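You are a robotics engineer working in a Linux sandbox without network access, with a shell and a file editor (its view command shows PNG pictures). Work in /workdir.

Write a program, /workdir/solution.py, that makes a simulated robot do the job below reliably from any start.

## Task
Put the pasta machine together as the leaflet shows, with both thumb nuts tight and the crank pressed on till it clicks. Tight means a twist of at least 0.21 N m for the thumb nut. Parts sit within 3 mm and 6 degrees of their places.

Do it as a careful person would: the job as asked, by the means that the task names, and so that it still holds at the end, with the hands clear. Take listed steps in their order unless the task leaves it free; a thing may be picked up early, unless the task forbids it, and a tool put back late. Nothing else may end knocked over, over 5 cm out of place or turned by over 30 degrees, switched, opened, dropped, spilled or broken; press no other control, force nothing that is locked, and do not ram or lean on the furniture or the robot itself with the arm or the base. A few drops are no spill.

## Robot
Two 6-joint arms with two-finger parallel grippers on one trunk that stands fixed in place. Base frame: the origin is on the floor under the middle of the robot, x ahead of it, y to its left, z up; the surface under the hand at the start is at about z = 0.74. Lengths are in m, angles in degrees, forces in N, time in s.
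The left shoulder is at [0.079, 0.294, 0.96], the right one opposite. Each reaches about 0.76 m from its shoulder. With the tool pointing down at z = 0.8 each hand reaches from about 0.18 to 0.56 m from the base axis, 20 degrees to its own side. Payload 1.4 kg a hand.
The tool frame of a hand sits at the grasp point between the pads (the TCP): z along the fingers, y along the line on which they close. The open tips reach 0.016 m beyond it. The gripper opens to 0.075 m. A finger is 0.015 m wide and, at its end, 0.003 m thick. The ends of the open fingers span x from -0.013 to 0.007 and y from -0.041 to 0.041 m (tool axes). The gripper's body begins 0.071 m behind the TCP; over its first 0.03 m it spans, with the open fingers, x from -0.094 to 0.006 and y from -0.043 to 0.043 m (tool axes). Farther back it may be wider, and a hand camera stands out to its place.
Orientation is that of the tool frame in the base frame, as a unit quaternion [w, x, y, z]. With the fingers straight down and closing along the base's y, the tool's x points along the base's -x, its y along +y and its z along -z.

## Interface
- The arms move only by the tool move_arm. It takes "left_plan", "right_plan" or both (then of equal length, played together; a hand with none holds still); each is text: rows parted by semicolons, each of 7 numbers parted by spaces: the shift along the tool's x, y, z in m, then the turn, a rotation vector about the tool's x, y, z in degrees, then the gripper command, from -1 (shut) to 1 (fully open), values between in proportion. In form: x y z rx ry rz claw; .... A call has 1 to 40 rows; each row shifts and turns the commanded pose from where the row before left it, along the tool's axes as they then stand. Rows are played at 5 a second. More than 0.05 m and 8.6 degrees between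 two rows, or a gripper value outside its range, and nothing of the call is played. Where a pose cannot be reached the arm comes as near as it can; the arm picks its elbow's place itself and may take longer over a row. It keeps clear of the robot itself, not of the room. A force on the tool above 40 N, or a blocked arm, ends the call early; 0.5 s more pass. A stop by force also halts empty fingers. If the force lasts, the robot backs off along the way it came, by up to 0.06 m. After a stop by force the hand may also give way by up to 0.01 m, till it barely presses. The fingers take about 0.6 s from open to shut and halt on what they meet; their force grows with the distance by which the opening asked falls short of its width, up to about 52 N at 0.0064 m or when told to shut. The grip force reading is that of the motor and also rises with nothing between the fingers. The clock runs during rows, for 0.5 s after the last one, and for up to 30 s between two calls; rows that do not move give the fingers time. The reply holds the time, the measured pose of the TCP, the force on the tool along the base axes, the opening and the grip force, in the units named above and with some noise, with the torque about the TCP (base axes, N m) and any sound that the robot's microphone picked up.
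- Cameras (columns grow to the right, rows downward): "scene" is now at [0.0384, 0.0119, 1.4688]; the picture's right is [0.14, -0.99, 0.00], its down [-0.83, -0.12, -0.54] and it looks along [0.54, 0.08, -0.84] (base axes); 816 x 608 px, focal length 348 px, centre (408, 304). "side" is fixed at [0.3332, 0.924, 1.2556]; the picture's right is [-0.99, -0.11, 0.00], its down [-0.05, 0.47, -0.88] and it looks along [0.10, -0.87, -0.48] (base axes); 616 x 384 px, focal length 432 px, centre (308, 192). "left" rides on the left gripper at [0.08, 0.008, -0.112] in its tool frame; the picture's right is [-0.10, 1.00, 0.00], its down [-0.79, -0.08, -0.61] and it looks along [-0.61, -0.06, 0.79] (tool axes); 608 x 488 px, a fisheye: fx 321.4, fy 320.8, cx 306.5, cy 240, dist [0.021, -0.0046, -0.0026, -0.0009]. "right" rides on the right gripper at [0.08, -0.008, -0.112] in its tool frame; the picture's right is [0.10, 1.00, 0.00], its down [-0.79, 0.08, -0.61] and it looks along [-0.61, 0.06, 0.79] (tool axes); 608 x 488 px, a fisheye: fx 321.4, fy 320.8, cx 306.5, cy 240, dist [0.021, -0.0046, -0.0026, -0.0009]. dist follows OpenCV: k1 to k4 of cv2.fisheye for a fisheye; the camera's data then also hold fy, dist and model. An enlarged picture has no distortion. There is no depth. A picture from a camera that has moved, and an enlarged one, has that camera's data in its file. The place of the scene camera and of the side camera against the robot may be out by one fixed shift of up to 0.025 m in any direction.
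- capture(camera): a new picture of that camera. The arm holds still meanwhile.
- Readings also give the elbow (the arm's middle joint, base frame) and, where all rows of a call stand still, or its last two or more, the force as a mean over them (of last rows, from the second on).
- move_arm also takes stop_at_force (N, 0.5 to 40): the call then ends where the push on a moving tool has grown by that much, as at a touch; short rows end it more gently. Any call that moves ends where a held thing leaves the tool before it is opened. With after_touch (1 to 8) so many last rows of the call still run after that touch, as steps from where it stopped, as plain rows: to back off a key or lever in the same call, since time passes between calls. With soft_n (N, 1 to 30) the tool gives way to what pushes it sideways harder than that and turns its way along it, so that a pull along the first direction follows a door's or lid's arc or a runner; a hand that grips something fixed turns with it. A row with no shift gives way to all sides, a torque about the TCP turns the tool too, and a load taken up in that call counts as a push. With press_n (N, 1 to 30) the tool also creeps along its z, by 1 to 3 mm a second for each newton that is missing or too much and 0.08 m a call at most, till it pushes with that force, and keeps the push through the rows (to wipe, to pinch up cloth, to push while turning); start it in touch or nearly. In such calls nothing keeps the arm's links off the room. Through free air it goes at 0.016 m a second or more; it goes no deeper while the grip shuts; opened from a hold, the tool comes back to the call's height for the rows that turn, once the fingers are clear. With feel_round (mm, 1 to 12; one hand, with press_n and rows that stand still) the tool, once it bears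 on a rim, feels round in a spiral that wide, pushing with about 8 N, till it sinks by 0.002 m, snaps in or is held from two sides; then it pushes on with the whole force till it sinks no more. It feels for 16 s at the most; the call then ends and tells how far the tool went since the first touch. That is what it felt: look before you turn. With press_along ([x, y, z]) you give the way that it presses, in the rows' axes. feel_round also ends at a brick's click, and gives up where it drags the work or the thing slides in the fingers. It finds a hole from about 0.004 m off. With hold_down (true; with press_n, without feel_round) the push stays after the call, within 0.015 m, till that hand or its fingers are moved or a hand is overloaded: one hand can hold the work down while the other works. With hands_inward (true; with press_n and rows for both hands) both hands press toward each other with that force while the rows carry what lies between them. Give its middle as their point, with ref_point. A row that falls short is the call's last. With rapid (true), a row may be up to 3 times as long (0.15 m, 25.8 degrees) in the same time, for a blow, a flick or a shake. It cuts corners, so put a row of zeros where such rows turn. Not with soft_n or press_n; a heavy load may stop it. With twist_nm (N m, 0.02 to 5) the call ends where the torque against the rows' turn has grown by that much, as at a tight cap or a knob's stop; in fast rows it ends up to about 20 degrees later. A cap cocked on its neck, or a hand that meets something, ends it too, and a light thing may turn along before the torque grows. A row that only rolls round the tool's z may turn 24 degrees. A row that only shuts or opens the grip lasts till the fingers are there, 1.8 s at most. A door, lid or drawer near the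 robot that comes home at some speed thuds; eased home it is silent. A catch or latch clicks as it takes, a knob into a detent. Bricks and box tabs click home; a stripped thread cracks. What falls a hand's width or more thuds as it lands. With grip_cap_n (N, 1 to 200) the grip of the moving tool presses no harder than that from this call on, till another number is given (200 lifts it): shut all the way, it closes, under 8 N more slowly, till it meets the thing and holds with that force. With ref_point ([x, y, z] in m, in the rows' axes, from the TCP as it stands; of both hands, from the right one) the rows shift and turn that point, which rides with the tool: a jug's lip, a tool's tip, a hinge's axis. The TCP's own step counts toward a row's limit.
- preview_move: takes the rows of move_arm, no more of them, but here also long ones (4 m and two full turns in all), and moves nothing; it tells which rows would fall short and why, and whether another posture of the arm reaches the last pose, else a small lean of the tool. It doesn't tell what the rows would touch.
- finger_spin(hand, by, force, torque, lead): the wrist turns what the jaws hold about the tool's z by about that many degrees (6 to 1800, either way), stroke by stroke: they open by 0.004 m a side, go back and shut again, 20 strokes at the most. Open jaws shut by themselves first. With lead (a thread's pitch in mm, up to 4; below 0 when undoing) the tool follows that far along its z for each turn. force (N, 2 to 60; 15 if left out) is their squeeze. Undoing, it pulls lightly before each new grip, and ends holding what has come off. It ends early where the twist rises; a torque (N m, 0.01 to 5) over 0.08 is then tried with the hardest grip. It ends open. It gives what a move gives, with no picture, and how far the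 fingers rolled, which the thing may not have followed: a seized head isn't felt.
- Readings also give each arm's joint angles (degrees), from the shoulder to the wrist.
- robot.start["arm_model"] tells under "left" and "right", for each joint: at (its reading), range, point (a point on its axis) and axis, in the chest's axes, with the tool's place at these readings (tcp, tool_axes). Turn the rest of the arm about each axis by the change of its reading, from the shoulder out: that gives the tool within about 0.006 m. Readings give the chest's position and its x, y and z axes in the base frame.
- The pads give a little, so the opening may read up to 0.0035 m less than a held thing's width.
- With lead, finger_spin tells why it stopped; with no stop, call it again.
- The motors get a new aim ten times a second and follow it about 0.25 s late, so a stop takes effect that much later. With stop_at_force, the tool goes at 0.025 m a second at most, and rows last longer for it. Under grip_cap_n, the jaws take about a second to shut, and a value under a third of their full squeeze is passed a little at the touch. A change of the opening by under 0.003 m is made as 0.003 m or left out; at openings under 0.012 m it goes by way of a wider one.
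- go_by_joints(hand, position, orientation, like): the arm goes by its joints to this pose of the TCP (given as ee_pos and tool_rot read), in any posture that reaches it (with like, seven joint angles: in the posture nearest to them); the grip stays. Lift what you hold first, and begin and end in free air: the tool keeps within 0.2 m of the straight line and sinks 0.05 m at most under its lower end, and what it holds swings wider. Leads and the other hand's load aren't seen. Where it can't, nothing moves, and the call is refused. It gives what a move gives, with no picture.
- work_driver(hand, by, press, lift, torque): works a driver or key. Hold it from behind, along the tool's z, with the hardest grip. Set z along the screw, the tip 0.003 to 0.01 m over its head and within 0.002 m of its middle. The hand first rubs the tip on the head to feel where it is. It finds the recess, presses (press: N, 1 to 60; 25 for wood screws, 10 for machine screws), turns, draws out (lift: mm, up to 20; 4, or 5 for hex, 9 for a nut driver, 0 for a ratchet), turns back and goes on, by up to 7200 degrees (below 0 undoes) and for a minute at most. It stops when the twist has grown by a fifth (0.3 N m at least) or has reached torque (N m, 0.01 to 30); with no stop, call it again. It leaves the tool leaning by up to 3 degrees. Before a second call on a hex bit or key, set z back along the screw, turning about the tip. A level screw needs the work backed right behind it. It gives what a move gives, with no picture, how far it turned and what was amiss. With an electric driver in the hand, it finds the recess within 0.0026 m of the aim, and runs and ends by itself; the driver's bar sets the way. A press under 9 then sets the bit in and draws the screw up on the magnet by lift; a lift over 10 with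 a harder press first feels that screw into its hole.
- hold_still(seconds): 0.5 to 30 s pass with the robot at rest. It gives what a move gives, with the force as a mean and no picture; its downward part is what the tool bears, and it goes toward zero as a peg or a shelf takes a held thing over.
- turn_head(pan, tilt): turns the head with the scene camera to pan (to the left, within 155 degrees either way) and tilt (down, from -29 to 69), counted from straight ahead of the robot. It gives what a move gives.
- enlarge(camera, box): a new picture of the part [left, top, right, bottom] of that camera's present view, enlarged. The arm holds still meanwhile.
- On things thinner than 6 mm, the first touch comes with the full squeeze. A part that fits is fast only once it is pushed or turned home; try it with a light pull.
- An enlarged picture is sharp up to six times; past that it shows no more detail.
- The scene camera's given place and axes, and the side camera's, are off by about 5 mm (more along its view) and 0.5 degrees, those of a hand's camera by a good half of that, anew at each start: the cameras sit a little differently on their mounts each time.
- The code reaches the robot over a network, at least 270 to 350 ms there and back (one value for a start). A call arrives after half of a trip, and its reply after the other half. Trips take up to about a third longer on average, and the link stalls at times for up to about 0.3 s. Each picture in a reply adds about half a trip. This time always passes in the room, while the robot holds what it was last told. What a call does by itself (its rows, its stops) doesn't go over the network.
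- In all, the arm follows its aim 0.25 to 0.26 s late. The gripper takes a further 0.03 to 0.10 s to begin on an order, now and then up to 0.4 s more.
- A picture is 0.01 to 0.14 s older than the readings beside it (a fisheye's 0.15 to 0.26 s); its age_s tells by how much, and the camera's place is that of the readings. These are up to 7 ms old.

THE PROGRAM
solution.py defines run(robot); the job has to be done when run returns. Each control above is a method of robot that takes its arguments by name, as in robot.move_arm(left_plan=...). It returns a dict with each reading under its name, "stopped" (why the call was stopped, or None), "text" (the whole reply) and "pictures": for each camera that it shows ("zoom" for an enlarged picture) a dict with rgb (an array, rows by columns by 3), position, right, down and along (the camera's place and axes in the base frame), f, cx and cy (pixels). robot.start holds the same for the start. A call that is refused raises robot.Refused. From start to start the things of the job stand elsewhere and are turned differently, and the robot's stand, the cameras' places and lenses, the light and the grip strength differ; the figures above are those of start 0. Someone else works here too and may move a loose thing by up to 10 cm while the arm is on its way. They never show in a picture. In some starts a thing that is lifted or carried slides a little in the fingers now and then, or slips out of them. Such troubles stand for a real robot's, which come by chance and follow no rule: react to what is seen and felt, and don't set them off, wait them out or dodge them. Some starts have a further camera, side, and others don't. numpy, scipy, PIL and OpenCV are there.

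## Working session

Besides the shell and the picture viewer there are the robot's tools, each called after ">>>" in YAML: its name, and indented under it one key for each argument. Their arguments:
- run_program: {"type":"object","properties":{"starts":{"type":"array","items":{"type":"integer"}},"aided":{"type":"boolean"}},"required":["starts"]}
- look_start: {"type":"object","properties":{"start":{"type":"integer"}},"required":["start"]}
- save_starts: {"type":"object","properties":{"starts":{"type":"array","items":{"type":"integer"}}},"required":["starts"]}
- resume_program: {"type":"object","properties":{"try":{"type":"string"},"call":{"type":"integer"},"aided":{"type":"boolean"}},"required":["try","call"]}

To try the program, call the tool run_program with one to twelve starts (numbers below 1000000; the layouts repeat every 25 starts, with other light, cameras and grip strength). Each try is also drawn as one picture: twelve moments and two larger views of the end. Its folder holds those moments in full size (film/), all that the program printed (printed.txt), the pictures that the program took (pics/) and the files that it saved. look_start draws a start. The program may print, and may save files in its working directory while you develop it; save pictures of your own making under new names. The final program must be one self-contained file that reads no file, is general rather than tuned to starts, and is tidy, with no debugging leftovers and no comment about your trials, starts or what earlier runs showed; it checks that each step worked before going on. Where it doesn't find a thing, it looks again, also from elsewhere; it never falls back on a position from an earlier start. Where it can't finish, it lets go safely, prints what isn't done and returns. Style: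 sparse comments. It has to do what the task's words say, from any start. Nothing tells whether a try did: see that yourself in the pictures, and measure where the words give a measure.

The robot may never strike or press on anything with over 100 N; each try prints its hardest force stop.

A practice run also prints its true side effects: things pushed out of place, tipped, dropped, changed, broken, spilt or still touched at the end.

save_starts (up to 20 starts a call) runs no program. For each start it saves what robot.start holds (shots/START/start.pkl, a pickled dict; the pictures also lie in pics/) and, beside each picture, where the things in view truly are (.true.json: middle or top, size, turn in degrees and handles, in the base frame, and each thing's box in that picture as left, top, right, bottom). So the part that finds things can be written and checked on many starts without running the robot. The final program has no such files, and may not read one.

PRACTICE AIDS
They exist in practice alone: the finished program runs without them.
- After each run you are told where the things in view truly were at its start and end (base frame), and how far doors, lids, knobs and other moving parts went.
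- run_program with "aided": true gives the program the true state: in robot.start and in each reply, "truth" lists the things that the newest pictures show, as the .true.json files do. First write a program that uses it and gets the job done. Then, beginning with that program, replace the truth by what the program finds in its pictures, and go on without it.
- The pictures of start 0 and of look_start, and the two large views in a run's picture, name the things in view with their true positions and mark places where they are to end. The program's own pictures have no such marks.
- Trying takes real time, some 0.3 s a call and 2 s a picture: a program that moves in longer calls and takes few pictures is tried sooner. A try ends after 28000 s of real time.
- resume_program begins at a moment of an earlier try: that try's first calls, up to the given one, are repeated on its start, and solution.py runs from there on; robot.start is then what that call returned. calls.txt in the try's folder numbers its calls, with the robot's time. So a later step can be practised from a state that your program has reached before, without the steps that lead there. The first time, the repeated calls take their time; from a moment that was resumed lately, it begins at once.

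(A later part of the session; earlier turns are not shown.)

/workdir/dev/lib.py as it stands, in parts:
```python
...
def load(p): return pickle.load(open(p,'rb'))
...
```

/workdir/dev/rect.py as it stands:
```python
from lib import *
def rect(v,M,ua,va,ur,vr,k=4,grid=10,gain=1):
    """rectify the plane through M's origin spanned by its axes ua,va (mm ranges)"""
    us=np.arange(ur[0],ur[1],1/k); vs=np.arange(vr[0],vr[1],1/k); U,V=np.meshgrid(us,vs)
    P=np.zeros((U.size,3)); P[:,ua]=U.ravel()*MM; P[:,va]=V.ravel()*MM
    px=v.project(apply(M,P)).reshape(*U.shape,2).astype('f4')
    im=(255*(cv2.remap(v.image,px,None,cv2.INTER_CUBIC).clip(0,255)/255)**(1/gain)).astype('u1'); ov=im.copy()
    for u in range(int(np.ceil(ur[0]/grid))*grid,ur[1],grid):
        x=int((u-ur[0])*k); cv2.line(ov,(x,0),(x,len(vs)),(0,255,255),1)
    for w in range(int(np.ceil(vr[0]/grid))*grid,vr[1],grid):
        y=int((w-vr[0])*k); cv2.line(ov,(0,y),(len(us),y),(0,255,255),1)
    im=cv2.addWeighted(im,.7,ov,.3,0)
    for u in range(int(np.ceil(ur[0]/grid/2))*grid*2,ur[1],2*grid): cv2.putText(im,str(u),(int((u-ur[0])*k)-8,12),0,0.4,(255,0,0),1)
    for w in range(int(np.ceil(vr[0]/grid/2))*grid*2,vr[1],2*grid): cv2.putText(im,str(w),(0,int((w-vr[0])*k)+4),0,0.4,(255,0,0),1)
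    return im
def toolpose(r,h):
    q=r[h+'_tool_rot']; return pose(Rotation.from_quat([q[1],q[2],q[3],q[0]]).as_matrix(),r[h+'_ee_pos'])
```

```bash
cd /workdir && cat src/00_math.py src/10_shape.py src/20_vision.py
```

```text
"""Assembles the pasta machine: rollers, gears, blocks, keepers, nuts, feed table, guard, crank."""
import itertools
from collections import namedtuple

import cv2
import numpy as np
from scipy.spatial.transform import Rotation

MM = 0.001
X, Y, Z = np.eye(3)
TABLE_Z = 0.74
MAT_Z = 0.749


# ---------------------------------------------------------------- rigid motions

def unit(v):
    v = np.asarray(v, float)
    return v / (np.linalg.norm(v, axis=-1, keepdims=True) + 1e-12)


def norm(v):
    return float(np.linalg.norm(v))


def expm(w):
    return cv2.Rodrigues(np.asarray(w, float))[0]


def logm(R):
    return Rotation.from_matrix(R[:3, :3]).as_rotvec()


def pose(R=np.eye(3), p=(0, 0, 0)):
    M = np.eye(4)
    M[:3, :3], M[:3, 3] = R[:3, :3], p
    return M


def shift(*p):
    return pose(p=p if len(p) == 3 else p[0])


def turn(axis, degrees, about=np.zeros(3)):
    R = expm(unit(axis) * np.radians(degrees))
    return pose(R, about - R @ about)


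def inv(M):
    return pose(M[:3, :3].T, -M[:3, :3].T @ M[:3, 3])


def apply(M, points):
    return np.asarray(points) @ M[:3, :3].T + M[:3, 3]


def twist(v):
    return pose(expm(v[3:6]), v[:3])


def untwist(M):
    return np.r_[M[:3, 3], logm(M)]


def angle(a, b):
    return float(np.degrees(np.arccos(np.clip(unit(a) @ unit(b), -1, 1))))


def gap(A, B):
    """Distance and angle between two poses."""
    return norm(A[:3, 3] - B[:3, 3]), np.degrees(norm(logm(A[:3, :3].T @ B[:3, :3])))


def swing(a, b):
    """The least rotation that takes direction a to direction b."""
    axis = np.cross(a, b)
    if norm(axis) < 1e-9:
        axis = np.cross(a, [0.3, 0.5, 0.8])
    return turn(axis, angle(a, b))


def blend(A, B, t):
    return pose(A[:3, :3] @ expm(t * logm(A[:3, :3].T @ B[:3, :3])), A[:3, 3] + t * (B[:3, 3] - A[:3, 3]))


def heading(v):
    return float(np.degrees(np.arctan2(v[1], v[0])))


def wrap(degrees):
    return (degrees + 180) % 360 - 180


def ramp(v, low, high):
    return np.clip((v - low) / (high - low), 0, 1)
# ---------------------------------------------------------------- solids

RED, BRASS, BLACK, STEEL, WOOD, CREAM, WHITE, HOLE, HAND, OTHER = range(10)


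class Box:
    def __init__(self, xs, ys, zs, material, fillet=0.8):
        self.lo, self.hi = np.sort(np.array([xs, ys, zs], float) * MM, axis=1).T
        self.material, self.fillet = material, fillet * MM

    def cast(self, eye, rays):
        a, b = (self.lo - eye) / rays, (self.hi - eye) / rays
        near = np.minimum(a, b)
        t = near.max(1)
        return np.where((t < np.maximum(a, b).min(1)) & (t > 0), t, np.inf), np.eye(3)[near.argmax(1)]

    def distance(self, points):
        d = np.maximum(self.lo - points, points - self.hi)
        return np.linalg.norm(np.maximum(d, 0), axis=1) + np.minimum(d.max(1), 0)

    def edges(self, eye, spacing):
        lo, hi, r = self.lo, self.hi, self.fillet
        for k, (si, sj) in itertools.product(range(3), itertools.product((-1, 1), repeat=2)):
            i, j = (k + 1) % 3, (k + 2) % 3
            p = np.zeros(3)
            p[i], p[j] = (hi if si > 0 else lo)[i], (hi if sj > 0 else lo)[j]
            u, v = si * (eye[i] - p[i]), sj * (eye[j] - p[j])
            length = hi[k] - lo[k] - 2 * r
            if (u < 0 and v < 0) or length < spacing / 2:
                continue
            out = (0.707, 0.707) if u > 0 and v > 0 else np.abs([v, u]) / np.hypot(u, v)
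            p[i] += si * r * (out[0] - 1)
            p[j] += sj * r * (out[1] - 1)
            n = int(np.ceil(length / spacing))
            points = np.tile(p, (n, 1))
            points[:, k] = lo[k] + r + length * (np.arange(n) + 0.5) / n
            yield points, np.tile(np.eye(3)[k], (n, 1))

    def skin(self, spacing):
        axes = [np.linspace(a, b, int((b - a) / spacing) + 2) for a, b in zip(self.lo, self.hi)]
        points = np.stack(np.meshgrid(*axes), -1).reshape(-1, 3)
        return points[self.distance(points) > -1e-7]


class Rod:
    """A cylinder or cone along axis k; centre gives the two other coordinates in cyclic order."""

    def __init__(self, k, centre, span, radius, material, rims=(True, True)):
        self.k, self.i, self.j = k, (k + 1) % 3, (k + 2) % 3
        self.centre, self.span = np.array(centre, float) * MM, np.array(span, float) * MM
        self.radii = np.broadcast_to(radius, 2) * MM
        self.slope = (self.radii[1] - self.radii[0]) / (self.span[1] - self.span[0])
        self.material, self.rims = material, rims
        self.order = [self.i, self.j, k]
        self.back = np.argsort(self.order)
        r = self.radii.max()
        self.lo = np.r_[self.centre - r, self.span[0]][self.back]
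        self.hi = np.r_[self.centre + r, self.span[1]][self.back]

    def local(self, points):
        return points[..., self.order] - np.r_[self.centre, 0]

    def at(self, phi, s):
        r = self.radii[0] + self.slope * (s - self.span[0])
        phi, s, r = np.broadcast_arrays(phi, s, r)
        points = np.stack([self.centre[0] + r * np.cos(phi), self.centre[1] + r * np.sin(phi), s], -1)
        return points[..., self.back]

    def cast(self, eye, rays):
        o, d, m = self.local(eye), rays[:, self.order], self.slope
        r = self.radii[0] + m * (o[2] - self.span[0])
        a = d[:, 0] ** 2 + d[:, 1] ** 2 - (m * d[:, 2]) ** 2
        b = d[:, 0] * o[0] + d[:, 1] * o[1] - r * m * d[:, 2]
        root = b * b - a * (o[0] ** 2 + o[1] ** 2 - r * r)
        t = (-b - np.sqrt(np.maximum(root, 0))) / a
        p = o + t[:, None] * d
        t = np.where((root > 0) & (t > 0) & (p[:, 2] > self.span[0]) & (p[:, 2] < self.span[1]), t, np.inf)
        normal = unit(np.c_[unit(p[:, :2]), np.full(len(t), -m)])
        if not self.span[0] < o[2] < self.span[1]:
            end = int(o[2] > self.span[0])
            cap = (self.span[end] - o[2]) / d[:, 2]
            p = o + cap[:, None] * d
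            on = (cap > 0) & (np.hypot(p[:, 0], p[:, 1]) < self.radii[end])
            t[on], normal[on] = cap[on], Z
        return t, normal[:, self.back]

    def distance(self, points):
        p = self.local(points)
        u = np.hypot(p[:, 0], p[:, 1]) - np.interp(p[:, 2], self.span, self.radii)
        v = np.maximum(self.span[0] - p[:, 2], p[:, 2] - self.span[1])
        return np.hypot(np.maximum(u, 0), np.maximum(v, 0)) + np.minimum(np.maximum(u, v), 0)

    def edges(self, eye, spacing):
        for s, r, drawn in zip(self.span, self.radii, self.rims):
            if drawn:
                phi = np.linspace(0, 2 * np.pi, max(10, int(7 * r / spacing)), endpoint=False)
                yield self.at(phi, s), np.c_[-np.sin(phi), np.cos(phi), 0 * phi][:, self.back]
        o = self.local(eye)
        ratio = (self.radii[0] + self.slope * (o[2] - self.span[0])) / max(np.hypot(o[0], o[1]), 1e-9)
        n = int(round((self.span[1] - self.span[0]) / spacing))
        if abs(ratio) < 1 and n and self.material != HOLE:
            for side in (-1, 1):
                phi = np.arctan2(o[1], o[0]) + side * np.arccos(ratio)
                a, b = self.at(phi, self.span)
                yield a + np.outer((np.arange(n) + 0.5) / n, b - a), np.tile(unit(b - a), (n, 1))

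    def skin(self, spacing):
        phi = np.linspace(0, 2 * np.pi, max(8, 4 * int(1.6 * self.radii.max() / spacing + 1)), endpoint=False)
        s = np.linspace(*self.span, int((self.span[1] - self.span[0]) / spacing) + 2)
        return self.at(phi[:, None], s[None]).reshape(-1, 3)


class Taper:
    """The solid between two rectangles, each given as (xs, ys, z)."""

    def __init__(self, first, second, material):
        self.vertices = np.array([[(xs[i], ys[j], z) for i, j in ((0, 0), (1, 0), (1, 1), (0, 1))]
                                  for xs, ys, z in (first, second)], float) * MM
        a, b = self.vertices
        self.lines = [(ring[i - 1], ring[i]) for ring in (a, b) for i in range(4)] + list(zip(a, b))
        faces = [(a[0], a[1], a[2]), (b[0], b[1], b[2])] + [(a[i - 1], a[i], b[i]) for i in range(4)]
        normals = unit([np.cross(q - p, r - p) for p, q, r in faces])
        offsets = (normals * [p for p, _, _ in faces]).sum(1)
        sign = np.sign(offsets - normals @ self.vertices.mean((0, 1)))
        self.normals, self.offsets = normals * sign[:, None], offsets * sign
        self.lo, self.hi, self.material = self.vertices.min((0, 1)), self.vertices.max((0, 1)), material

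    def cast(self, eye, rays):
        slope = rays @ self.normals.T
        t = (self.offsets - self.normals @ eye) / np.where(slope == 0, 1e-12, slope)
        enter, leave = np.where(slope < 0, t, -np.inf), np.where(slope < 0, np.inf, t).min(1)
        t = enter.max(1)
        return np.where((t < leave) & (t > 0), t, np.inf), self.normals[enter.argmax(1)]

    def distance(self, points):
        return (points @ self.normals.T - self.offsets).max(1)

    def edges(self, eye, spacing):
        for a, b in self.lines:
            n = int(np.ceil(norm(b - a) / spacing))
            yield a + np.outer((np.arange(n) + 0.5) / n, b - a), np.tile(unit(b - a), (n, 1))

    def skin(self, spacing):
        rings = np.linspace(*self.vertices, int((self.hi[2] - self.lo[2]) / spacing) + 2)
        return np.vstack([np.linspace(ring[i - 1], ring[i], int(norm(ring[i] - ring[i - 1]) / spacing) + 1,
                                      endpoint=False) for ring in rings for i in range(4)])


class Shape:
    def __init__(self, solids):
        self.solids = solids
        self.lo, self.hi = np.min([s.lo for s in solids], 0), np.max([s.hi for s in solids], 0)
        self.bound = Box(*np.c_[self.lo, self.hi] / MM + [-0.5, 0.5], OTHER)
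        self.corners = np.array(list(itertools.product(*zip(self.lo, self.hi))))
        self.middle, self.size = (self.lo + self.hi) / 2, norm(self.hi - self.lo)
        self.skins = {}

    def cast(self, eye, rays):
        """Depth, normal and material where each ray first meets the shape."""
        depth, normal, material = np.full(len(rays), np.inf), np.zeros_like(rays), np.full(len(rays), OTHER)
        rays = np.where(np.abs(rays) < 1e-9, 1e-9, rays)
        inside = self.bound.distance(eye[None])[0] < 0
        index = np.flatnonzero(np.isfinite(self.bound.cast(eye, rays)[0]) | inside)
        rays = rays[index]
        for solid in self.solids if len(index) else ():
            t, n = solid.cast(eye, rays)
            nearer = t < depth[index]
            hit = index[nearer]
            depth[hit], normal[hit], material[hit] = t[nearer], n[nearer], solid.material
        return depth, normal, material

    def distance(self, points):
        return np.min([s.distance(points) for s in self.solids if s.material != HOLE], 0)

    def edges(self, eye, spacing):
        points, tangents = zip(*(e for s in self.solids for e in s.edges(eye, spacing)))
        return np.vstack(points), np.vstack(tangents)

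    def skin(self, spacing=4 * MM):
        if spacing not in self.skins:
            points = np.vstack([s.skin(spacing) for s in self.solids if s.material != HOLE])
            self.skins[spacing] = points[self.distance(points) > -0.3 * MM]
        return self.skins[spacing]
# ---------------------------------------------------------------- pictures and model fitting

class View:
    """One picture with its lens; pose has the columns right, down, along and position."""

    def __init__(self, picture, white=np.ones(3)):
        self.image = cv2.GaussianBlur(picture["rgb"].astype(np.float32), (0, 0), 0.7)
        self.height, self.width = self.image.shape[:2]
        self.focal = np.array([picture["f"], picture.get("fy", picture["f"])])
        self.centre = np.array([picture["cx"], picture["cy"]]) - 0.5
        self.dist = picture["dist"] if picture.get("model") == "fisheye" else None
        u, _, vt = np.linalg.svd(np.c_[picture["right"], picture["down"], picture["along"]])
        self.told = pose(u @ vt, picture["position"])
        self.pose = self.told
        self.white = white
        self.noise = 1.5 + 1.5 * float(np.median(np.abs(np.diff(self.image[::4], axis=1)).sum(2)))

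    def bend(self, t):
        return t * np.polyval([*self.dist[::-1], 1], t * t)

    def project(self, points):
        if self.dist is None:
            return points[:, :2] / np.maximum(points[:, 2:], 1e-4) * self.focal + self.centre
        r = np.hypot(points[:, 0], points[:, 1]) + 1e-12
        t = np.minimum(np.arctan2(r, points[:, 2]), 1.4)
        return points[:, :2] * (self.bend(t) / r)[:, None] * self.focal + self.centre

    def rays(self, pixels):
        p = (pixels - self.centre) / self.focal
        if self.dist is None:
            return unit(np.c_[p, np.ones(len(p))])
        grid = np.linspace(0, 1.4, 400)
        t = np.interp(np.hypot(p[:, 0], p[:, 1]), self.bend(grid), grid)
        return np.c_[unit(p) * np.sin(t)[:, None], np.cos(t)]

    def pixels(self, points):
        return self.project(apply(inv(self.pose), np.atleast_2d(points)))

    def on_plane(self, pixels, z):
        rays = self.rays(np.atleast_2d(pixels)) @ self.pose[:3, :3].T
        return self.pose[:3, 3] + rays * ((z - self.pose[2, 3]) / rays[:, 2:])

    def shows(self, pixels, margin=4):
        ok = np.all((pixels > margin) & (pixels < np.array([self.width, self.height]) - 1 - margin), axis=-1)
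        return ok & (np.linalg.norm((pixels - self.centre) / self.focal, axis=-1) < (9 if self.dist is None else 1.03))

    def colours(self, pixels):
        maps = pixels.reshape(len(pixels), -1, 2).astype(np.float32)
        found = cv2.remap(self.image, maps, None, cv2.INTER_LINEAR, borderMode=cv2.BORDER_REPLICATE)
        return found.reshape(*pixels.shape[:-1], 3)


def trace(bodies, rays):
    """What camera rays meet first among bodies, given as (shape, pose in the camera's frame)."""
    depth, normal = np.full(len(rays), np.inf), np.zeros_like(rays)
    material, owner = np.full(len(rays), OTHER), np.full(len(rays), -1)
    for index, (shape, M) in enumerate(bodies):
        t, n, m = shape.cast(inv(M)[:3, 3], rays @ M[:3, :3])
        nearer = t < depth
        depth[nearer], normal[nearer], material[nearer], owner[nearer] = t[nearer], n[nearer], m[nearer], index
    return depth, normal, material, owner


Outline = namedtuple("Outline", "points pixels normals materials")


def outline(view, shape, M, others=(), step=7):
    """The visible edges of a shape at pose M in the camera's frame, with the material on either side."""
    eye = inv(M)[:3, 3]
    scale = view.focal[0] / max(norm(eye - shape.middle), 0.08)
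    points, tangents = shape.edges(eye, max(step / scale, shape.size / 70))
    seen = apply(M, points)
    pixels = view.project(seen)
    along = view.project(apply(M, points + 1e-4 * tangents)) - pixels
    keep = view.shows(pixels) & (seen[:, 2] > 0.01) & (np.linalg.norm(along, axis=1) > 2e-5 * scale)
    points, pixels, distance = points[keep], pixels[keep], np.linalg.norm(seen[keep], axis=1)
    normals = unit(along[keep] @ [[0, 1], [-1, 0]])
    reach = normals * (0.7 + 0.6 * MM * view.focal[0] / distance)[:, None]
    rays = view.rays(np.vstack([pixels - reach, pixels + reach]))
    depth, normal, material, owner = (a.reshape(2, len(points), *a.shape[1:])
                                      for a in trace([(shape, M), *others], rays))
    behind = np.minimum(depth - distance, 1)
    own = (owner == 0) & (np.abs(behind) < 6 * MM)
    differ = ((material[0] != material[1]) | (np.abs((normal[0] * normal[1]).sum(1)) < 0.8)
              | (np.abs(behind[0] - behind[1]) > 5 * MM))
    keep = own.any(0) & (own | (behind > -2 * MM)).all(0) & differ
    return Outline(points[keep], pixels[keep], normals[keep], material.T[keep])
```

```bash
cd /workdir && cat dev/base0.py dev/lib.py dev/shapefit.py dev/fit_frame2.py
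```

```text
import numpy as np, pickle, cv2, time
from scipy.spatial.transform import Rotation as Rot
np.set_printoptions(precision=4, suppress=True, linewidth=170)
def rv(v): return cv2.Rodrigues(np.asarray(v,float))[0]
def logR(R): return Rot.from_matrix(R).as_rotvec()
def T(R=np.eye(3),p=(0,0,0)):
    M=np.eye(4); M[:3,:3]=R; M[:3,3]=p; return M
def inv(M): return T(M[:3,:3].T,-M[:3,:3].T@M[:3,3])
def Rz(d): return rv([0,0,np.radians(d)])
def Ry(d): return rv([0,np.radians(d),0])
def Rx(d): return rv([np.radians(d),0,0])
DOWN=np.diag([-1.,1,-1])
def pose(r,h):
    q=r[h+'_tool_rot']; return T(Rot.from_quat([q[1],q[2],q[3],q[0]]).as_matrix(),r[h+'_ee_pos'])
J=[0,1,3,4,5,6]
class Kin:
    def __init__(s,m,chest=(0,0,0.96)):
        s.q0=np.radians(np.array(m['at'])[J]); s.rng=np.radians(np.array(m['range'])[J])
        s.pt=np.array(m['point'])[J]+chest; a=np.array(m['axis'])[J]; s.ax=a/np.linalg.norm(a,axis=1)[:,None]
        u,_,vt=np.linalg.svd(np.array(m['tool_axes']).T)
        s.M=T(u@vt,np.array(m['tcp'])+chest)
    def fk(s,q,jac=False):
        A=np.eye(4); W=[];P=[]
        for i in range(6):
            W.append(A[:3,:3]@s.ax[i]); P.append(A[:3,:3]@s.pt[i]+A[:3,3])
            R=rv(s.ax[i]*(q[i]-s.q0[i])); A=A@T(R,s.pt[i]-R@s.pt[i])
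        A=A@s.M
        if not jac: return A
        W=np.array(W);P=np.array(P)
        return A,np.vstack([np.cross(W,A[:3,3]-P).T,W.T])
    def ik(s,G,q):
        q=np.array(q,float)
        for _ in range(60):
            A,Jm=s.fk(q,True); e=np.r_[G[:3,3]-A[:3,3],logR(G[:3,:3]@A[:3,:3].T)]
            if np.abs(e).max()<1e-5: break
            w=np.array([1,1,1,.2,.2,.2]); Jw=Jm*w[:,None]
            d=np.linalg.solve(Jw.T@Jw+1e-5*np.eye(6),Jw.T@(e*w)); d*=min(1,.3/np.abs(d).max())
            q=np.clip(q+d,s.rng[:,0],s.rng[:,1])
        return q,np.linalg.norm(e[:3]),np.degrees(np.linalg.norm(e[3:]))
def joints(r,h): return np.radians(np.array(r[h+'_joint angles'])[J])
def rows(A,B,g,step=0.03,ang=7,n=None):
    D=inv(A)@B; w=logR(D[:3,:3])
    n=n or max(1,int(np.ceil(max(np.linalg.norm(D[:3,3])/step,np.degrees(np.linalg.norm(w))/ang))))
    out=[];P=np.eye(4)
    for i in range(1,n+1):
        Q=T(rv(w*i/n),D[:3,3]*i/n); d=inv(P)@Q; P=Q
        out.append(list(d[:3,3])+list(np.degrees(logR(d[:3,:3])))+[g])
    return out
def txt(R): return '; '.join(' '.join(f'{x:.6f}' for x in r) for r in R)
CAMPOS={'left':np.array([0.08,0.008,-0.112]),'right':np.array([0.08,-0.008,-0.112])}
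class Bot:
    def __init__(s,robot):
        s.rb=robot; s.r=robot.start; s.K={h:Kin(s.r['arm_model'][h]) for h in('left','right')}
        s.cmd={h:pose(s.r,h) for h in s.K}; s.g={h:1 for h in s.K}; s.log=[]
    def P(s,h): return pose(s.r,h)
    def play(s,h,R,**k):
        for i in range(0,len(R),40):
            s.r=s.rb.move_arm(**{h+'_plan':txt(R[i:i+40])},**k)
            if s.r['stopped']: print('STOP',s.r['stopped']); break
        return s.r
    def go(s,h,*Gs,g=None,step=0.03,ang=7,**k):
        if g is not None: s.g[h]=g
        R=[];A=s.cmd[h]
        for G in Gs: R+=rows(A,G,s.g[h],step,ang); A=G
        s.play(h,R,**k); s.cmd[h]=A
        short=[s.r[k] for k in s.r if 'out of reach' in k]
        if short or s.r['stopped']: print('SHORT',h,short); s.cmd[h]=s.P(h)
        return s.r
    def shot(s,cam,tag='',box=None):
        if box is None: p=s.rb.capture(camera=cam)['pictures'][cam]
        else: p=s.rb.enlarge(camera=cam,box=[int(b) for b in box])['pictures']['zoom']
        s.log.append(dict(tag=tag,cam=cam,pic=p,r={k:v for k,v in s.r.items() if k not in('pictures','arm_model','text')},cmd=dict(s.cmd)))
        return p
    def zoom(s,cam,p,P,half,tag=''):
        u,v=project(p,np.array([P],float))[0]; w=half*p['f']/np.linalg.norm(P-p['position'])
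        H,W=p['rgb'].shape[:2]
        return s.shot(cam,tag,[max(0,u-w*W/H),max(0,v-w),min(W,u+w*W/H),min(H,v+w)])
    def save(s,n='log.pkl'): pickle.dump(s.log,open(n,'wb'))
def project(p,X):
    D=np.asarray(X,float)-p['position']; x=D@p['right']; y=D@p['down']; z=D@p['along']
    if p.get('model')=='fisheye':
        r=np.hypot(x,y)+1e-12; t=np.arctan2(r,z); k=p['dist']; t2=t*t
        sc=t*(1+t2*(k[0]+t2*(k[1]+t2*(k[2]+t2*k[3]))))/r
        return np.stack([p['f']*sc*x+p['cx'],p['fy']*sc*y+p['cy']],-1)
    return np.stack([p['f']*x/z+p['cx'],p['f']*y/z+p['cy']],-1)
def tool(p,yaw=0,lean=0,az=0):
    return T(Rz(az)@Ry(-lean)@Rz(yaw-az)@DOWN,p)
import sys,glob,pickle,json,time
for _f in sorted(glob.glob('/workdir/src/*.py')): exec(compile(open(_f).read(),_f,'exec'))
np.set_printoptions(precision=4, suppress=True, linewidth=170)
from mont import mont
def load(p): return pickle.load(open(p,'rb'))
def truth(s):
    seen={}
    for c in ['scene','left','right','side']:
        try: t=json.load(open(f'/workdir/shots/{s%25}/pics/000_{c}.true.json'))
        except: continue
        for th in t['things']: seen[(th['name'],tuple(th['centre']))]=th
    return list(seen.values())
def true_frame(s):
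    t=[t for t in truth(s) if 'frame' in t['name']][0]; return pose(turn(Z,t['yaw']),[*t['centre'][:2],0.74])
def draw(view,items,k=1,others=()):
    im=cv2.resize(view.image.clip(0,255).astype('u1'),None,fx=k,fy=k,interpolation=cv2.INTER_CUBIC)
    for i,(sh,M) in enumerate(items):
        o=outline(view,sh,M,[x for j,x in enumerate(items) if j!=i]+list(others),step=4)
        for p in o.pixels: cv2.circle(im,tuple(np.round(((p+.5)*k-.5)*16).astype(int)),12,(0,255,0),-1,cv2.LINE_AA,4)
    return im
from lib import *
from scipy.spatial import cKDTree
def cands(view,line,reach):
    s=np.arange(-reach-2,reach+3); t=line.normals@[[0,-1],[1,0]]
    px=line.pixels[:,None]+s[None,:,None]*line.normals[:,None]
    c3=[view.colours(px+k*t[:,None]) for k in(-1.5,0,1.5)]; c=sum(c3)/3
    g=np.linalg.norm(c[:,2:]-c[:,:-2],axis=2); gt=np.linalg.norm(c3[2]-c3[0],axis=2)[:,2:-2]/1.5
    a,b,d=g[:,:-2],g[:,1:-1],g[:,2:]
    peak=(b>a)&(b>=d); off=s[2:-2]+np.where(peak,0.5*(a-d)/np.minimum(a-2*b+d,-1e-6),0)
    w=peak*b*b/(b*b+(3*view.noise)**2)*(b*b/(b*b+gt*gt+1e-6))**2
    return off,w
def step(make,par,obs,free,sig,psig=0.5,tsig=(0.02,0.1),others=None):
    """obs: list of [views, M_cam]; joint GN over poses and shape parameters"""
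    sh=make(par); shs=[make({**par,k:par[k]+0.01}) for k in free]; nf=len(free)
    H=np.eye(nf)/psig**2; g=np.zeros(nf); blocks=[]; sup=[]
    for oi,(views,M) in enumerate(obs):
        A=[];B=[];R=[];W=[]
        for v in views:
            o=outline(v,sh,M,getattr(v,'others',()),step=5)
            if len(o.points)<5: continue
            eye=inv(M)[:3,3]; sp=max(5/(v.focal[0]/max(norm(eye-sh.middle),0.08)),sh.size/70)
            raw=sh.edges(eye,sp)[0]; idx=cKDTree(raw).query(o.points)[1]
            Js=[]
            for s2 in shs:
                r2=s2.edges(eye,sp)[0]; p2=r2[idx] if len(r2)==len(raw) else o.points
                Js.append(np.clip(((v.project(apply(M,p2))-o.pixels)*o.normals).sum(1)/0.01,-40,40))
            C=shift(sh.middle)
            Jp=[((v.project(apply(M@C@twist(e*1e-5)@inv(C),o.points))-o.pixels)*o.normals).sum(1)/1e-5 for e in np.eye(6)]
            s_=sig*getattr(v,'k',1)
            off,w=cands(v,o,int(3*s_)+2); r=w*np.exp(-off**2/2/s_**2); S=r.sum(1)
            R.append((r*off).sum(1)/(S+1e-9)); W.append(S/(S+0.15)/s_**2*0.3); A.append(np.array(Jp).T); B.append(np.array(Js).T.reshape(len(S),nf))
        if not A: blocks.append(None); sup.append(0); continue
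        A,B,R,W=map(np.concatenate,(A,B,R,W)); sup.append(round(float(W.mean()*s_**2/0.3),2))
        Haa=A.T@(A*W[:,None])+np.diag([tsig[0]**-2]*3+[tsig[1]**-2]*3); Hab=A.T@(B*W[:,None]); ga=A.T@(W*R); Hi=np.linalg.inv(Haa)
        H+=B.T@(B*W[:,None])-Hab.T@Hi@Hab; g+=B.T@(W*R)-Hab.T@Hi@ga; blocks.append((Hi,Hab,ga))
    d=np.linalg.solve(H,g) if nf else np.zeros(0)
    for k,x in zip(free,d): par[k]=float(par[k]+1.3*x)
    for o,b in zip(obs,blocks):
        if b: C=shift(sh.middle); o[1]=o[1]@C@twist(1.3*b[0]@(b[2]-b[1]@d))@inv(C)
    return sup
def slide(v,sh,M,R=60,st=2):
    o=outline(v,sh,M,getattr(v,'others',()),step=9); best=(-1,0,0); t=o.normals@[[0,-1],[1,0]]
    D=np.array([(a,b) for a in np.arange(-R,R+1,st) for b in np.arange(-R,R+1,st)],float)
    px=o.pixels[None]+D[:,None]
    g=np.linalg.norm(v.colours(px+st*o.normals)-v.colours(px-st*o.normals),axis=2); gt=np.linalg.norm(v.colours(px+st*t)-v.colours(px-st*t),axis=2)
    e=np.maximum(g-gt,0); sc=(e/(e+25)).mean(1); d=D[sc.argmax()]
    c=apply(M,sh.middle); r=v.rays(v.project(c[None])+d)[0]
    return pose(M,M[:3,3]+r*norm(c)-c)
def show(make,par,obs,cols=3,w=520,crop=False):
    ims=[]
    for views,M in obs:
        v=views[0]; sh=make(par); k=1
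        if crop:
            c=v.project(apply(M,sh.corners)); lo=np.maximum(c.min(0)-10,0).astype(int); hi=np.minimum(c.max(0)+10,[v.width,v.height]).astype(int); k=max(1,int(np.ceil(w/max(hi-lo))))
        im=draw(v,[(sh,M)],k,getattr(v,'others',()))
        ims.append(im[lo[1]*k:hi[1]*k,lo[0]*k:hi[0]*k] if crop else im)
    mont(ims,cols,w)
def pp(par): print({k:round(v,2) for k,v in par.items()})
from shapefit import *
from rect import toolpose
src=open('dev/fit_frame.py').read(); exec(src[src.index('def make'):src.index('par=dict')])
par={'b': 12, 'fb': 2, 'xl': -51.22, 'xr': 81.35, 't': 6, 'yc': -18.35, 'w': 60.16, 's': 36.17, 'sw': 6.4, 'zs': 73.53, 'zt': 132.74, 'ft': 0.54, 'zstud': 166, 'rs': 3, 'px': 15.01, 'pd': 35.15, 'py': 78.11, 'pz': 81.82, 'pr': 6.97, 'pz2': 92.04, 'pr2': 3.79, 'dx': -104.64, 'dd': 40.16, 'dz': 24.82, 'dr': 3.98, 'l0': -30.33, 'l1': 60.34, 'l2': -90.72, 'l3': -74.5}
S=[Box((-94,12),(-45,45),(-101,-66),HAND),Box((-94,9),(-64,64),(-78,-60),HAND)]
for s in(-1,1):
    y=lambda a,b:(s*(37.5+a),s*(37.5+b)); S+=[Taper(((-9,10),y(-3,7),19),((-80,10),y(-2,28),-48),HAND),Box((-94,10),y(-2,29),(-70,-48),HAND)]
hand=Shape(S); obs=[]; meta=[]
for s in(6,23,31):
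    L=load(f'runs/008_start{s}/log.pkl'); F=true_frame(s)
    for i,l in enumerate(L):
        if l['tag']!='hand': continue
        h=l['cam']; vs=[View(l['pic']),View(L[i+1]['pic'])]; Tl=toolpose(l['r'],h)
        for v in vs: v.others=[(hand,inv(v.pose)@Tl)]
        M=slide(vs[0],make(par),inv(vs[0].pose)@F,36,2); obs.append([vs[:1],M]); meta.append((s,h,l,vs))
for sg in(7,6,5,4,4,3,3,2,2,1.5): sup=step(make,par,obs,[],sg)
print(sup)
keep=[i for i,s in enumerate(sup) if s>0.55]; obs=[obs[i] for i in keep]; meta=[meta[i] for i in keep]
for o,m in zip(obs,meta): o[0]=m[3]; m[3][1].k=1.5
for sg in(2,1.5,1.5,1.2,1,1,1,1,.8,.8,.8): sup=step(make,par,obs,[k for k in par if k not in('zstud','rs')],sg,psig=1)
pp(par); print(sup)
pickle.dump([(m[0],m[1],m[2]['r'],m[2]['cmd'],m[3][0].pose,o[1]) for o,m in zip(obs,meta)],open('data/handerr.pkl','wb'))
for o in obs: o[0]=o[0][::-1]
show(make,par,obs[1:60:10],3,560)
```

View /workdir/start0/pics/000_scene.png

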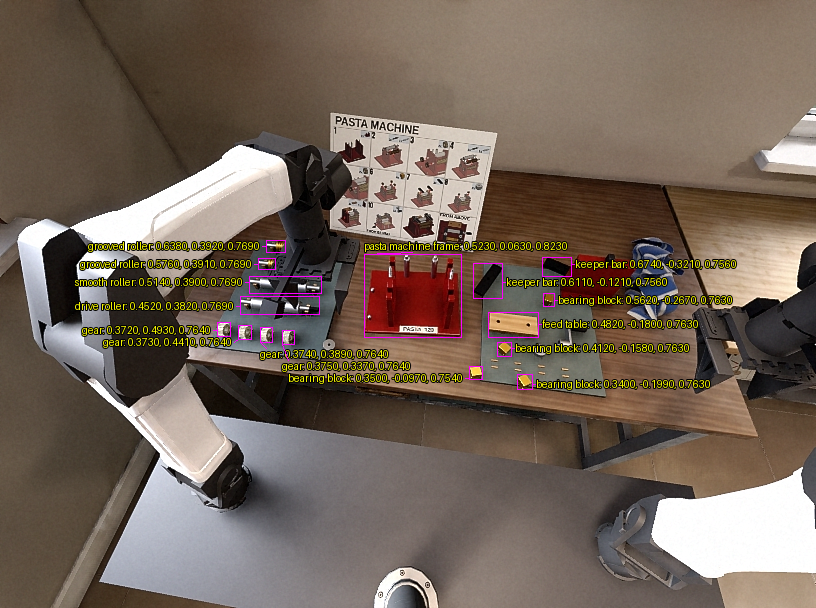

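```bash
cd /workdir && cat dev/fit_frame.py dev/rect.py dev/mont.py dev/fit_finger.py solution.py; python3 - <<'E'
import pickle
L=pickle.load(open('runs/005_start0/log.pkl','rb'))
for i,l in enumerate(L): print(i,l['tag'],l['cam'],l['pic']['rgb'].shape, round(l['pic']['f']))
E
ls runs/009_start3 runs/009_start3/*; cat shots/0/pics/000_scene.true.json | head -c 1500
```

```text
from shapefit import *
def make(p):
    g=lambda k:p[k]; S=[Box((-115,115),(-93.5,93.5),(0,g('b')),RED,g('fb'))]
    for c in (g('xl'),g('xr')):
        xs=(c-g('t'),c+g('t')); y=g('yc'); w=g('w'); a,b=g('s')-g('sw'),g('s')+g('sw')
        S+=[Box(xs,(y-w,y+w),(g('b')-1,g('zs')),RED,0.6)]+[Box(xs,(y+u,y+v),(g('zs')-1,g('zt')),RED,g('ft')) for u,v in((-w,-b),(-a,a),(b,w))]
        S+=[Rod(2,(c,y),(g('zt'),g('zstud')),g('rs'),STEEL)]
    for s in(-1,1):
        c=(g('px')+s*g('pd'),g('py')); S+=[Rod(2,c,(g('b'),g('pz')),g('pr'),STEEL),Rod(2,c,(g('pz'),g('pz2')),g('pr2'),STEEL)]
        c=(g('dx'),g('yc')+s*g('dd')); S+=[Rod(2,c,(g('b'),g('dz')-1.5),g('dr'),STEEL,(True,False)),Rod(2,c,(g('dz')-1.5,g('dz')),(g('dr'),g('dr')-1.5),STEEL)]
    S+=[Box((g('l0'),g('l1')),(g('l2'),g('l3')),(g('b'),g('b')+.2),WHITE,0)]
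    return Shape(S)
par=dict(b=10,fb=1.5,xl=-51.5,xr=83,t=6,yc=-18.3,w=61,s=37,sw=7,zs=71,zt=135,ft=1,zstud=166,rs=3,px=15,pd=36,py=80.5,pz=83.5,pr=6.5,pz2=94,pr2=4,dx=-106,dd=41,dz=22,dr=4,l0=-30,l1=62,l2=-91,l3=-74)
obs=[];pr=[]
for s in range(12):
    L=load(f'runs/007_start{s}/log.pkl')
    for i in(1,7):
        v=View(L[i]['pic']); M=inv(v.pose)@true_frame(s); obs.append([[v],slide(v,make(par),M,75,3)])
for sg in(6,5,4,3,3,2,2): sup=step(make,par,obs,[],sg)
print(sup); obs=[o for o,s in zip(obs,sup) if s>0.42]
for sg in(3,3,2,2,2,1.5,1.5,1.2,1,1,1,1,1,1): sup=step(make,par,obs,[k for k in par if k!='zstud'],sg,psig=1)
print(sup); pp(par); show(make,par,obs[:4],2,760)
from lib import *
def rect(v,M,ua,va,ur,vr,k=4,grid=10,gain=1):
    """rectify the plane through M's origin spanned by its axes ua,va (mm ranges)"""
    us=np.arange(ur[0],ur[1],1/k); vs=np.arange(vr[0],vr[1],1/k); U,V=np.meshgrid(us,vs)
    P=np.zeros((U.size,3)); P[:,ua]=U.ravel()*MM; P[:,va]=V.ravel()*MM
    px=v.project(apply(M,P)).reshape(*U.shape,2).astype('f4')
    im=(255*(cv2.remap(v.image,px,None,cv2.INTER_CUBIC).clip(0,255)/255)**(1/gain)).astype('u1'); ov=im.copy()
    for u in range(int(np.ceil(ur[0]/grid))*grid,ur[1],grid):
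        x=int((u-ur[0])*k); cv2.line(ov,(x,0),(x,len(vs)),(0,255,255),1)
    for w in range(int(np.ceil(vr[0]/grid))*grid,vr[1],grid):
        y=int((w-vr[0])*k); cv2.line(ov,(0,y),(len(us),y),(0,255,255),1)
    im=cv2.addWeighted(im,.7,ov,.3,0)
    for u in range(int(np.ceil(ur[0]/grid/2))*grid*2,ur[1],2*grid): cv2.putText(im,str(u),(int((u-ur[0])*k)-8,12),0,0.4,(255,0,0),1)
    for w in range(int(np.ceil(vr[0]/grid/2))*grid*2,vr[1],2*grid): cv2.putText(im,str(w),(0,int((w-vr[0])*k)+4),0,0.4,(255,0,0),1)
    return im
def toolpose(r,h):
    q=r[h+'_tool_rot']; return pose(Rotation.from_quat([q[1],q[2],q[3],q[0]]).as_matrix(),r[h+'_ee_pos'])
import sys,pickle,numpy as np,cv2
def mont(ims,cols=3,w=520,out='/workdir/tmp/m.png',labels=None):
    h=int(w*0.8); T=[]
    for i,im in enumerate(ims):
        s=min(w/im.shape[1],h/im.shape[0]); t=np.zeros((h,w,3),'u1'); r=cv2.resize(im,None,fx=s,fy=s,interpolation=cv2.INTER_AREA); t[:r.shape[0],:r.shape[1]]=r[:h,:w]
        cv2.putText(t,str(labels[i] if labels else i),(4,18),0,0.55,(0,255,255),2); T.append(t)
    while len(T)%cols: T.append(np.zeros((h,w,3),'u1'))
    cv2.imwrite(out,np.vstack([np.hstack(T[i:i+cols]) for i in range(0,len(T),cols)])[...,::-1])
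if __name__=='__main__':
    L=pickle.load(open(sys.argv[1],'rb')); idx=eval(sys.argv[2]); idx=list(idx)
    mont([L[i]['pic']['rgb'] for i in idx],int(sys.argv[3]) if len(sys.argv)>3 else 3,int(sys.argv[4]) if len(sys.argv)>4 else 520,labels=[f"{i} {L[i]['tag']}" for i in idx])
from shapefit import *
from rect import toolpose
def make(p):
    S=[]
    for s in(-1,1):
        y=lambda a,b:(s*(37.5+a),s*(37.5+b))
        rings=[((p['a0'],p['x0']),y(0,p['t0']),16),((p['a1'],p['x1']),y(p['i1'],p['t1']),p['z1']),((p['a2'],p['x2']),y(p['i2'],p['t2']),p['z2']),((p['a3'],p['x2']),y(p['i2'],p['t3']),p['z3'])]
        S+=[Taper(a,b,HAND) for a,b in zip(rings,rings[1:])]
    return Shape(S)
body=Shape([Box((-94,9),(-43,43),(-101,-71),HAND),Box((-94,9),(-60,60),(-78,-62),HAND)])
par=dict(a0=-6,x0=6.5,t0=3,a1=-27,x1=6.5,i1=0.3,t1=7,z1=-10,a2=-62,x2=6.5,i2=2,t2=21,z2=-47,a3=-94,t3=21,z3=-62)
obs=[];M0=[]
for s in range(25):
    r=load(f'shots/{s}/start.pkl')
    for h in('left','right'):
        v=View(r['pictures'][h]); M=inv(v.pose)@toolpose(r,h); M0.append(M); M=slide(v,make(par),M,24,2); obs.append([[v],M])
for sg in(5,4,3,3,2,2): sup=step(make,par,obs,[],sg,tsig=(0.01,1e-4))
for sg in(3,3,2,2,2,1.5,1.5,1.2,1,1,1,1,1,1): sup=step(make,par,obs,[k for k in par if k not in('x0','a3')],sg,psig=1,tsig=(0.01,1e-4 if sg>1.2 else 1e-3))
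print(sup); pp(par)
D=np.array([untwist(inv(a)@o[1]) for a,o in zip(M0,obs)]); print(np.median(D,0)*1e3,D.std(0)*1e3)
show(make,par,obs[:2],2,760)
import sys,os; sys.path.insert(0,'/workdir/dev')
from base0 import *
def run(robot):
    b=Bot(robot)
    p=b.shot('scene','full'); cam=p['position']; h='right'
    b.go('left',tool([0.2,0.5,0.98],50))
    P=np.array([0.33,0.05,1.06]); ray=(P-cam)/np.linalg.norm(P-cam); z=np.array([0.2,1,0]); z-=ray*(z@ray); z/=np.linalg.norm(z)
    x=-ray; R=np.c_[x,np.cross(z,x),z]
    def jgo(h,G):
        q0=joints(b.r,h); q1,e,a=b.K[h].ik(G,q0); print(np.degrees(q1).round(),round(e,4))
        if e>0.001 or a>0.5: return False
        n=int(np.abs(q1-q0).max()/0.15)+1
        b.go(h,*[b.K[h].fk(q0+(q1-q0)*(i+1)/n) for i in range(n)]); robot.hold_still(seconds=0.5); return True
    jgo(h,tool([0.4,-0.25,1.05],10,45,10))
    for roll,g in ((0,1),(0,-1),(90,-1),(-90,0),(45,0)):
        b.g[h]=g; jgo(h,T(R@Rz(roll),P)); b.r=robot.hold_still(seconds=1); b.zoom('scene',p,P-0.08*z,0.115,'grip'); b.shot(h,'self')
    b.save()
0 full left (488, 608, 3) 321
1 gear left (608, 608, 3) 1346
2 roll left (608, 608, 3) 1541
3 roll left (608, 608, 3) 1534
4 full left (488, 608, 3) 321
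5 gear left (608, 608, 3) 1347
6 full left (488, 608, 3) 321
7 roll left (608, 608, 3) 1616
8 roll left (608, 608, 3) 1710
9 full left (488, 608, 3) 321
10 roll left (608, 608, 3) 1640
11 roll left (608, 608, 3) 1703
12 full left (488, 608, 3) 321
13 frame left (608, 608, 3) 569
14 frame left (608, 608, 3) 975
15 full left (488, 608, 3) 321
16 frame left (608, 608, 3) 582
17 full right (488, 608, 3) 321
18 block right (608, 608, 3) 2174
19 block right (608, 608, 3) 1731
20 nut right (608, 608, 3) 2107
21 full right (488, 608, 3) 321
22 block right (608, 608, 3) 1911
23 full right (488, 608, 3) 321
24 crank right (608, 608, 3) 958
25 full right (488, 608, 3) 321
26 crank right (608, 608, 3) 966
27 full right (488, 608, 3) 321
28 keeper right (608, 608, 3) 1211
29 guard right (608, 608, 3) 287
30 full right (488, 608, 3) 321
31 frame right (608, 608, 3) 577
32 frame right (608, 608, 3) 897
33 full scene (608, 816, 3) 348
34 frame scene (608, 816, 3) 2075
35 full side (384, 616, 3) 432
36 frame side (384, 616, 3) 1579
37 gear side (384, 616, 3) 2591
38 roll side (384, 616, 3) 1970
39 guard side (384, 616, 3) 2078
runs/009_start3/calls.txt
runs/009_start3/film.png
runs/009_start3/log.pkl
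runs/009_start3/printed.txt
runs/009_start3/solution.py

runs/009_start3:
calls.txt
film
film.png
log.pkl
pics
printed.txt
solution.py

runs/009_start3/film:
00_0s.png
01_0s.png
02_0s.png
03_7s.png
04_7s.png
05_13s.png
06_13s.png
07_22s.png
08_22s.png
09_28s.png
10_28s.png
11_29s.png

runs/009_start3/pics:
000_left.json
000_left.png
000_right.json
000_right.png
000_scene.json
000_scene.png
000_side.json
000_side.png
001_scene.json
001_scene.png
007_zoom.json
007_zoom.png
008_right.json
008_right.png
011_zoom.json
011_zoom.png
012_right.json
012_right.png
014_zoom.json
014_zoom.png
015_right.json
015_right.png
020_zoom.json
020_zoom.png
021_right.json
021_right.png
024_zoom.json
024_zoom.png
025_right.json
025_right.png
{"time_s": 0.0, "things": [{"name": "pasta machine frame", "centre": [0.523, 0.063, 0.823], "size": [0.23, 0.187, 0.166], "yaw": -84.0, "tilt": 0, "foot_top_z": [0.74, 0.906], "box": [364, 254, 461, 337]}, {"name": "drive roller", "centre": [0.452, 0.382, 0.769], "size": [0.031, 0.031, 0.195], "yaw": 1.0, "tilt": 90, "foot_top_z": [0.752, 0.786], "box": [240, 296, 319, 314]}, {"name": "smooth roller", "centre": [0.514, 0.39, 0.769], "size": [0.031, 0.031, 0.182], "yaw": 1.0, "tilt": 90, "foot_top_z": [0.752, 0.787], "box": [249, 276, 321, 293]}, {"name": "grooved roller", "centre": [0.576, 0.391, 0.769], "size": [0.031, 0.031, 0.182], "yaw": 1.0, "tilt": 90, "foot_top_z": [0.752, 0.786], "box": [258, 258, 275, 269]}, {"name": "grooved roller", "centre": [0.638, 0.392, 0.769], "size": [0.031, 0.031, 0.182], "yaw": 1.0, "tilt": 90, "foot_top_z": [0.752, 0.786], "box": [266, 240, 285, 252]}, {"name": "gear", "centre": [0.372, 0.493, 0.764], "size": [0.03, 0.03, 0.014], "yaw": 1.0, "tilt": 90, "foot_top_z": [0.747, 0.781], "box": [217, 322, 230, 336]}, {"name":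 "gear", "centre": [0.373, 0.441, 0.764], "size": [0.03, 0.03, 0.014], "yaw": 1.0, "tilt": 90, "foot_top_z": [0.747, 0.781], "box": [238, 325, 251, 339]}, {"name": "gear", "centre": [0.374, 0.389, 0.764], "size": [0.03, 0.03, 0.014], "yaw": 1.0, "tilt": 90, "foot_top_z": [0.747, 0.781], "box": [260, 327, 272, 342]}, {"name": "gear", "centre": [0.375, 0.337, 0.764], "size": [0.03, 0.03, 0.014], "yaw": 1.0, "tilt": 90, "foot_
```

```bash
cd /workdir && python3 dev/mont.py runs/005_start0/log.pkl "[1,5,2,7,8,10,18,19,20,24,26,28]" 4 480
```

```text
(no output)
```

View /workdir/tmp/m.png

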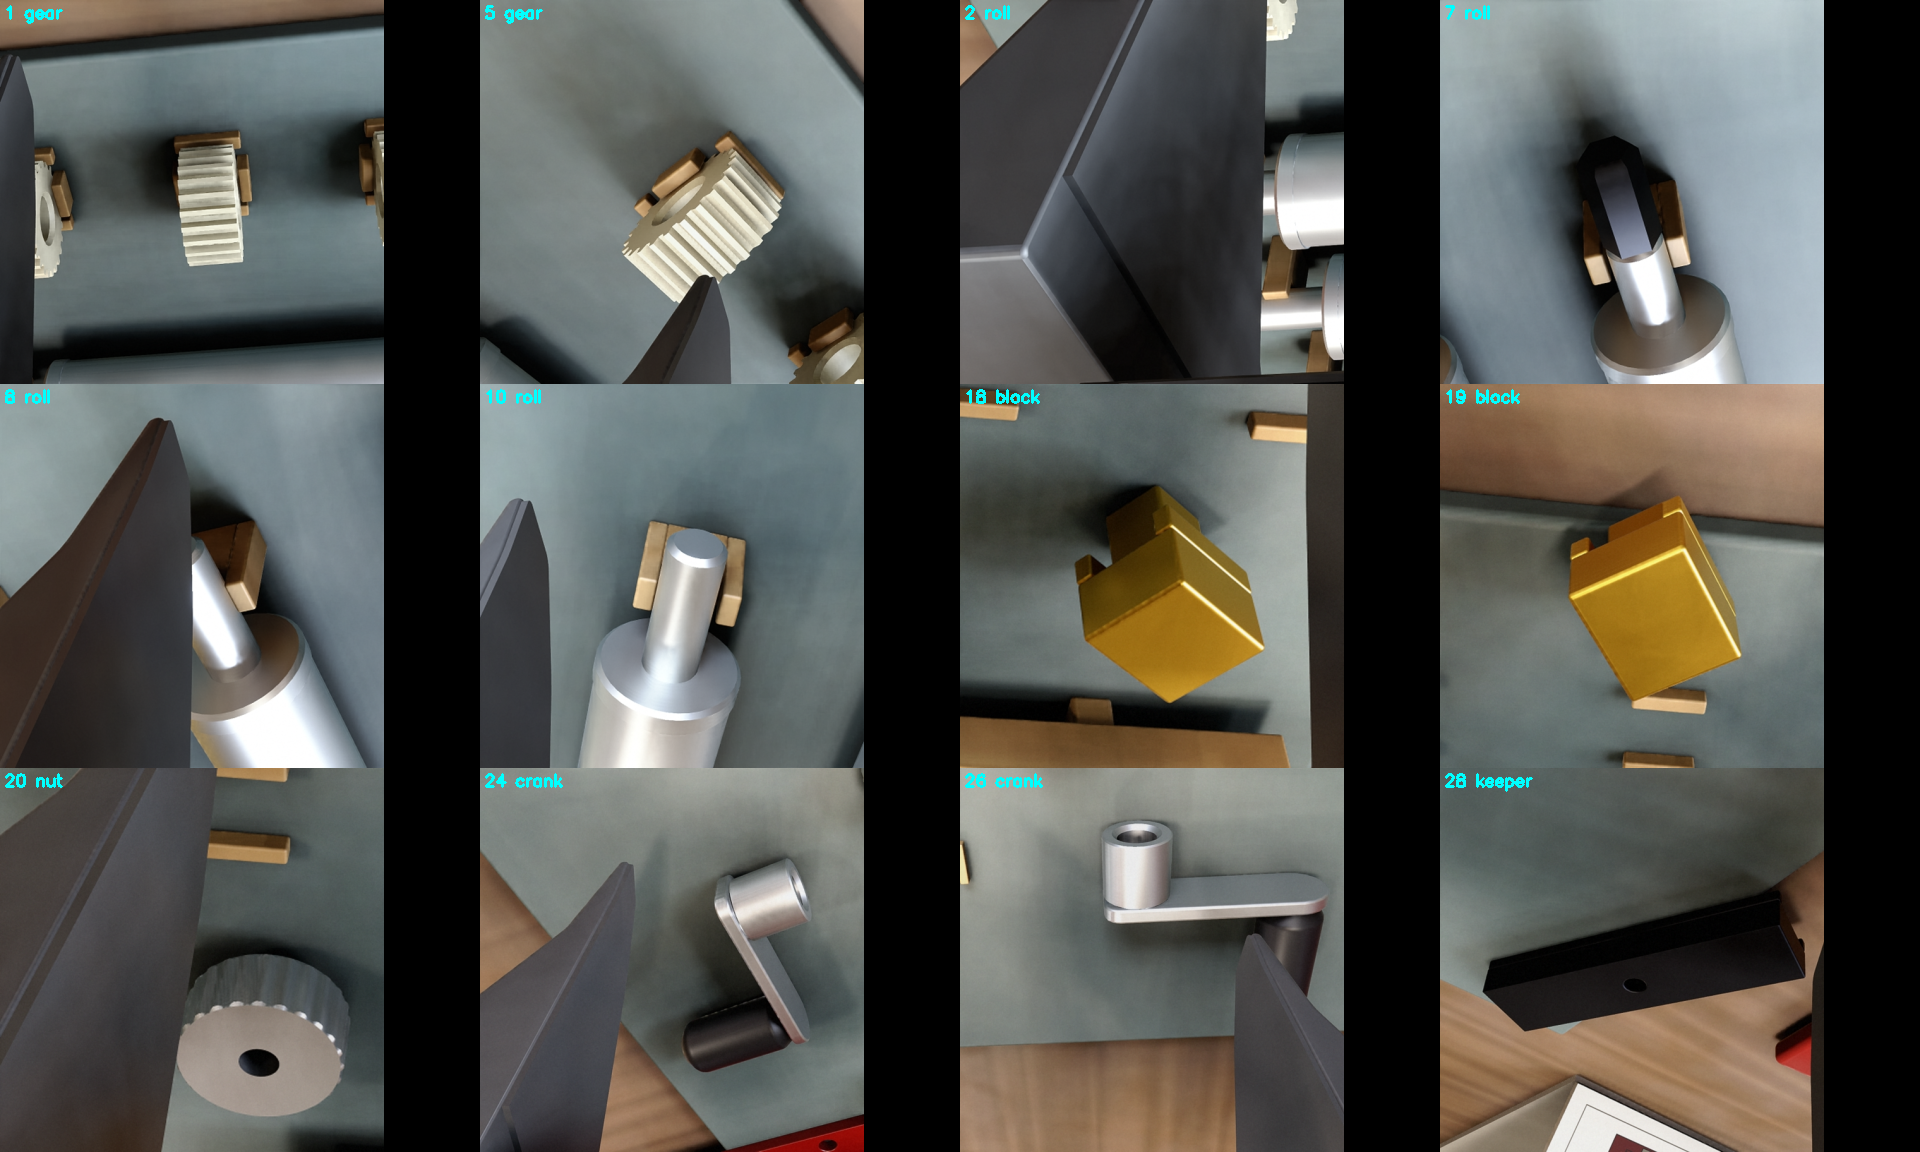

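```bash
cd /workdir && python3 dev/mont.py runs/005_start0/log.pkl "[13,14,32,29,36,39]" 3 620; ls runs/003_start0/pics runs/004_start0/pics
```

```text
runs/003_start0/pics:
000_left.json
000_left.png
000_right.json
000_right.png
000_scene.json
000_scene.png
000_side.json
000_side.png
003_scene.json
003_scene.png
005_scene.json
005_scene.png
006_zoom.json
006_zoom.png
007_zoom.json
007_zoom.png
008_zoom.json
008_zoom.png
009_zoom.json
009_zoom.png
010_zoom.json
010_zoom.png
011_zoom.json
011_zoom.png
012_zoom.json
012_zoom.png
013_zoom.json
013_zoom.png
014_zoom.json
014_zoom.png

runs/004_start0/pics:
000_left.json
000_left.png
000_right.json
000_right.png
000_scene.json
000_scene.png
000_side.json
000_side.png
```

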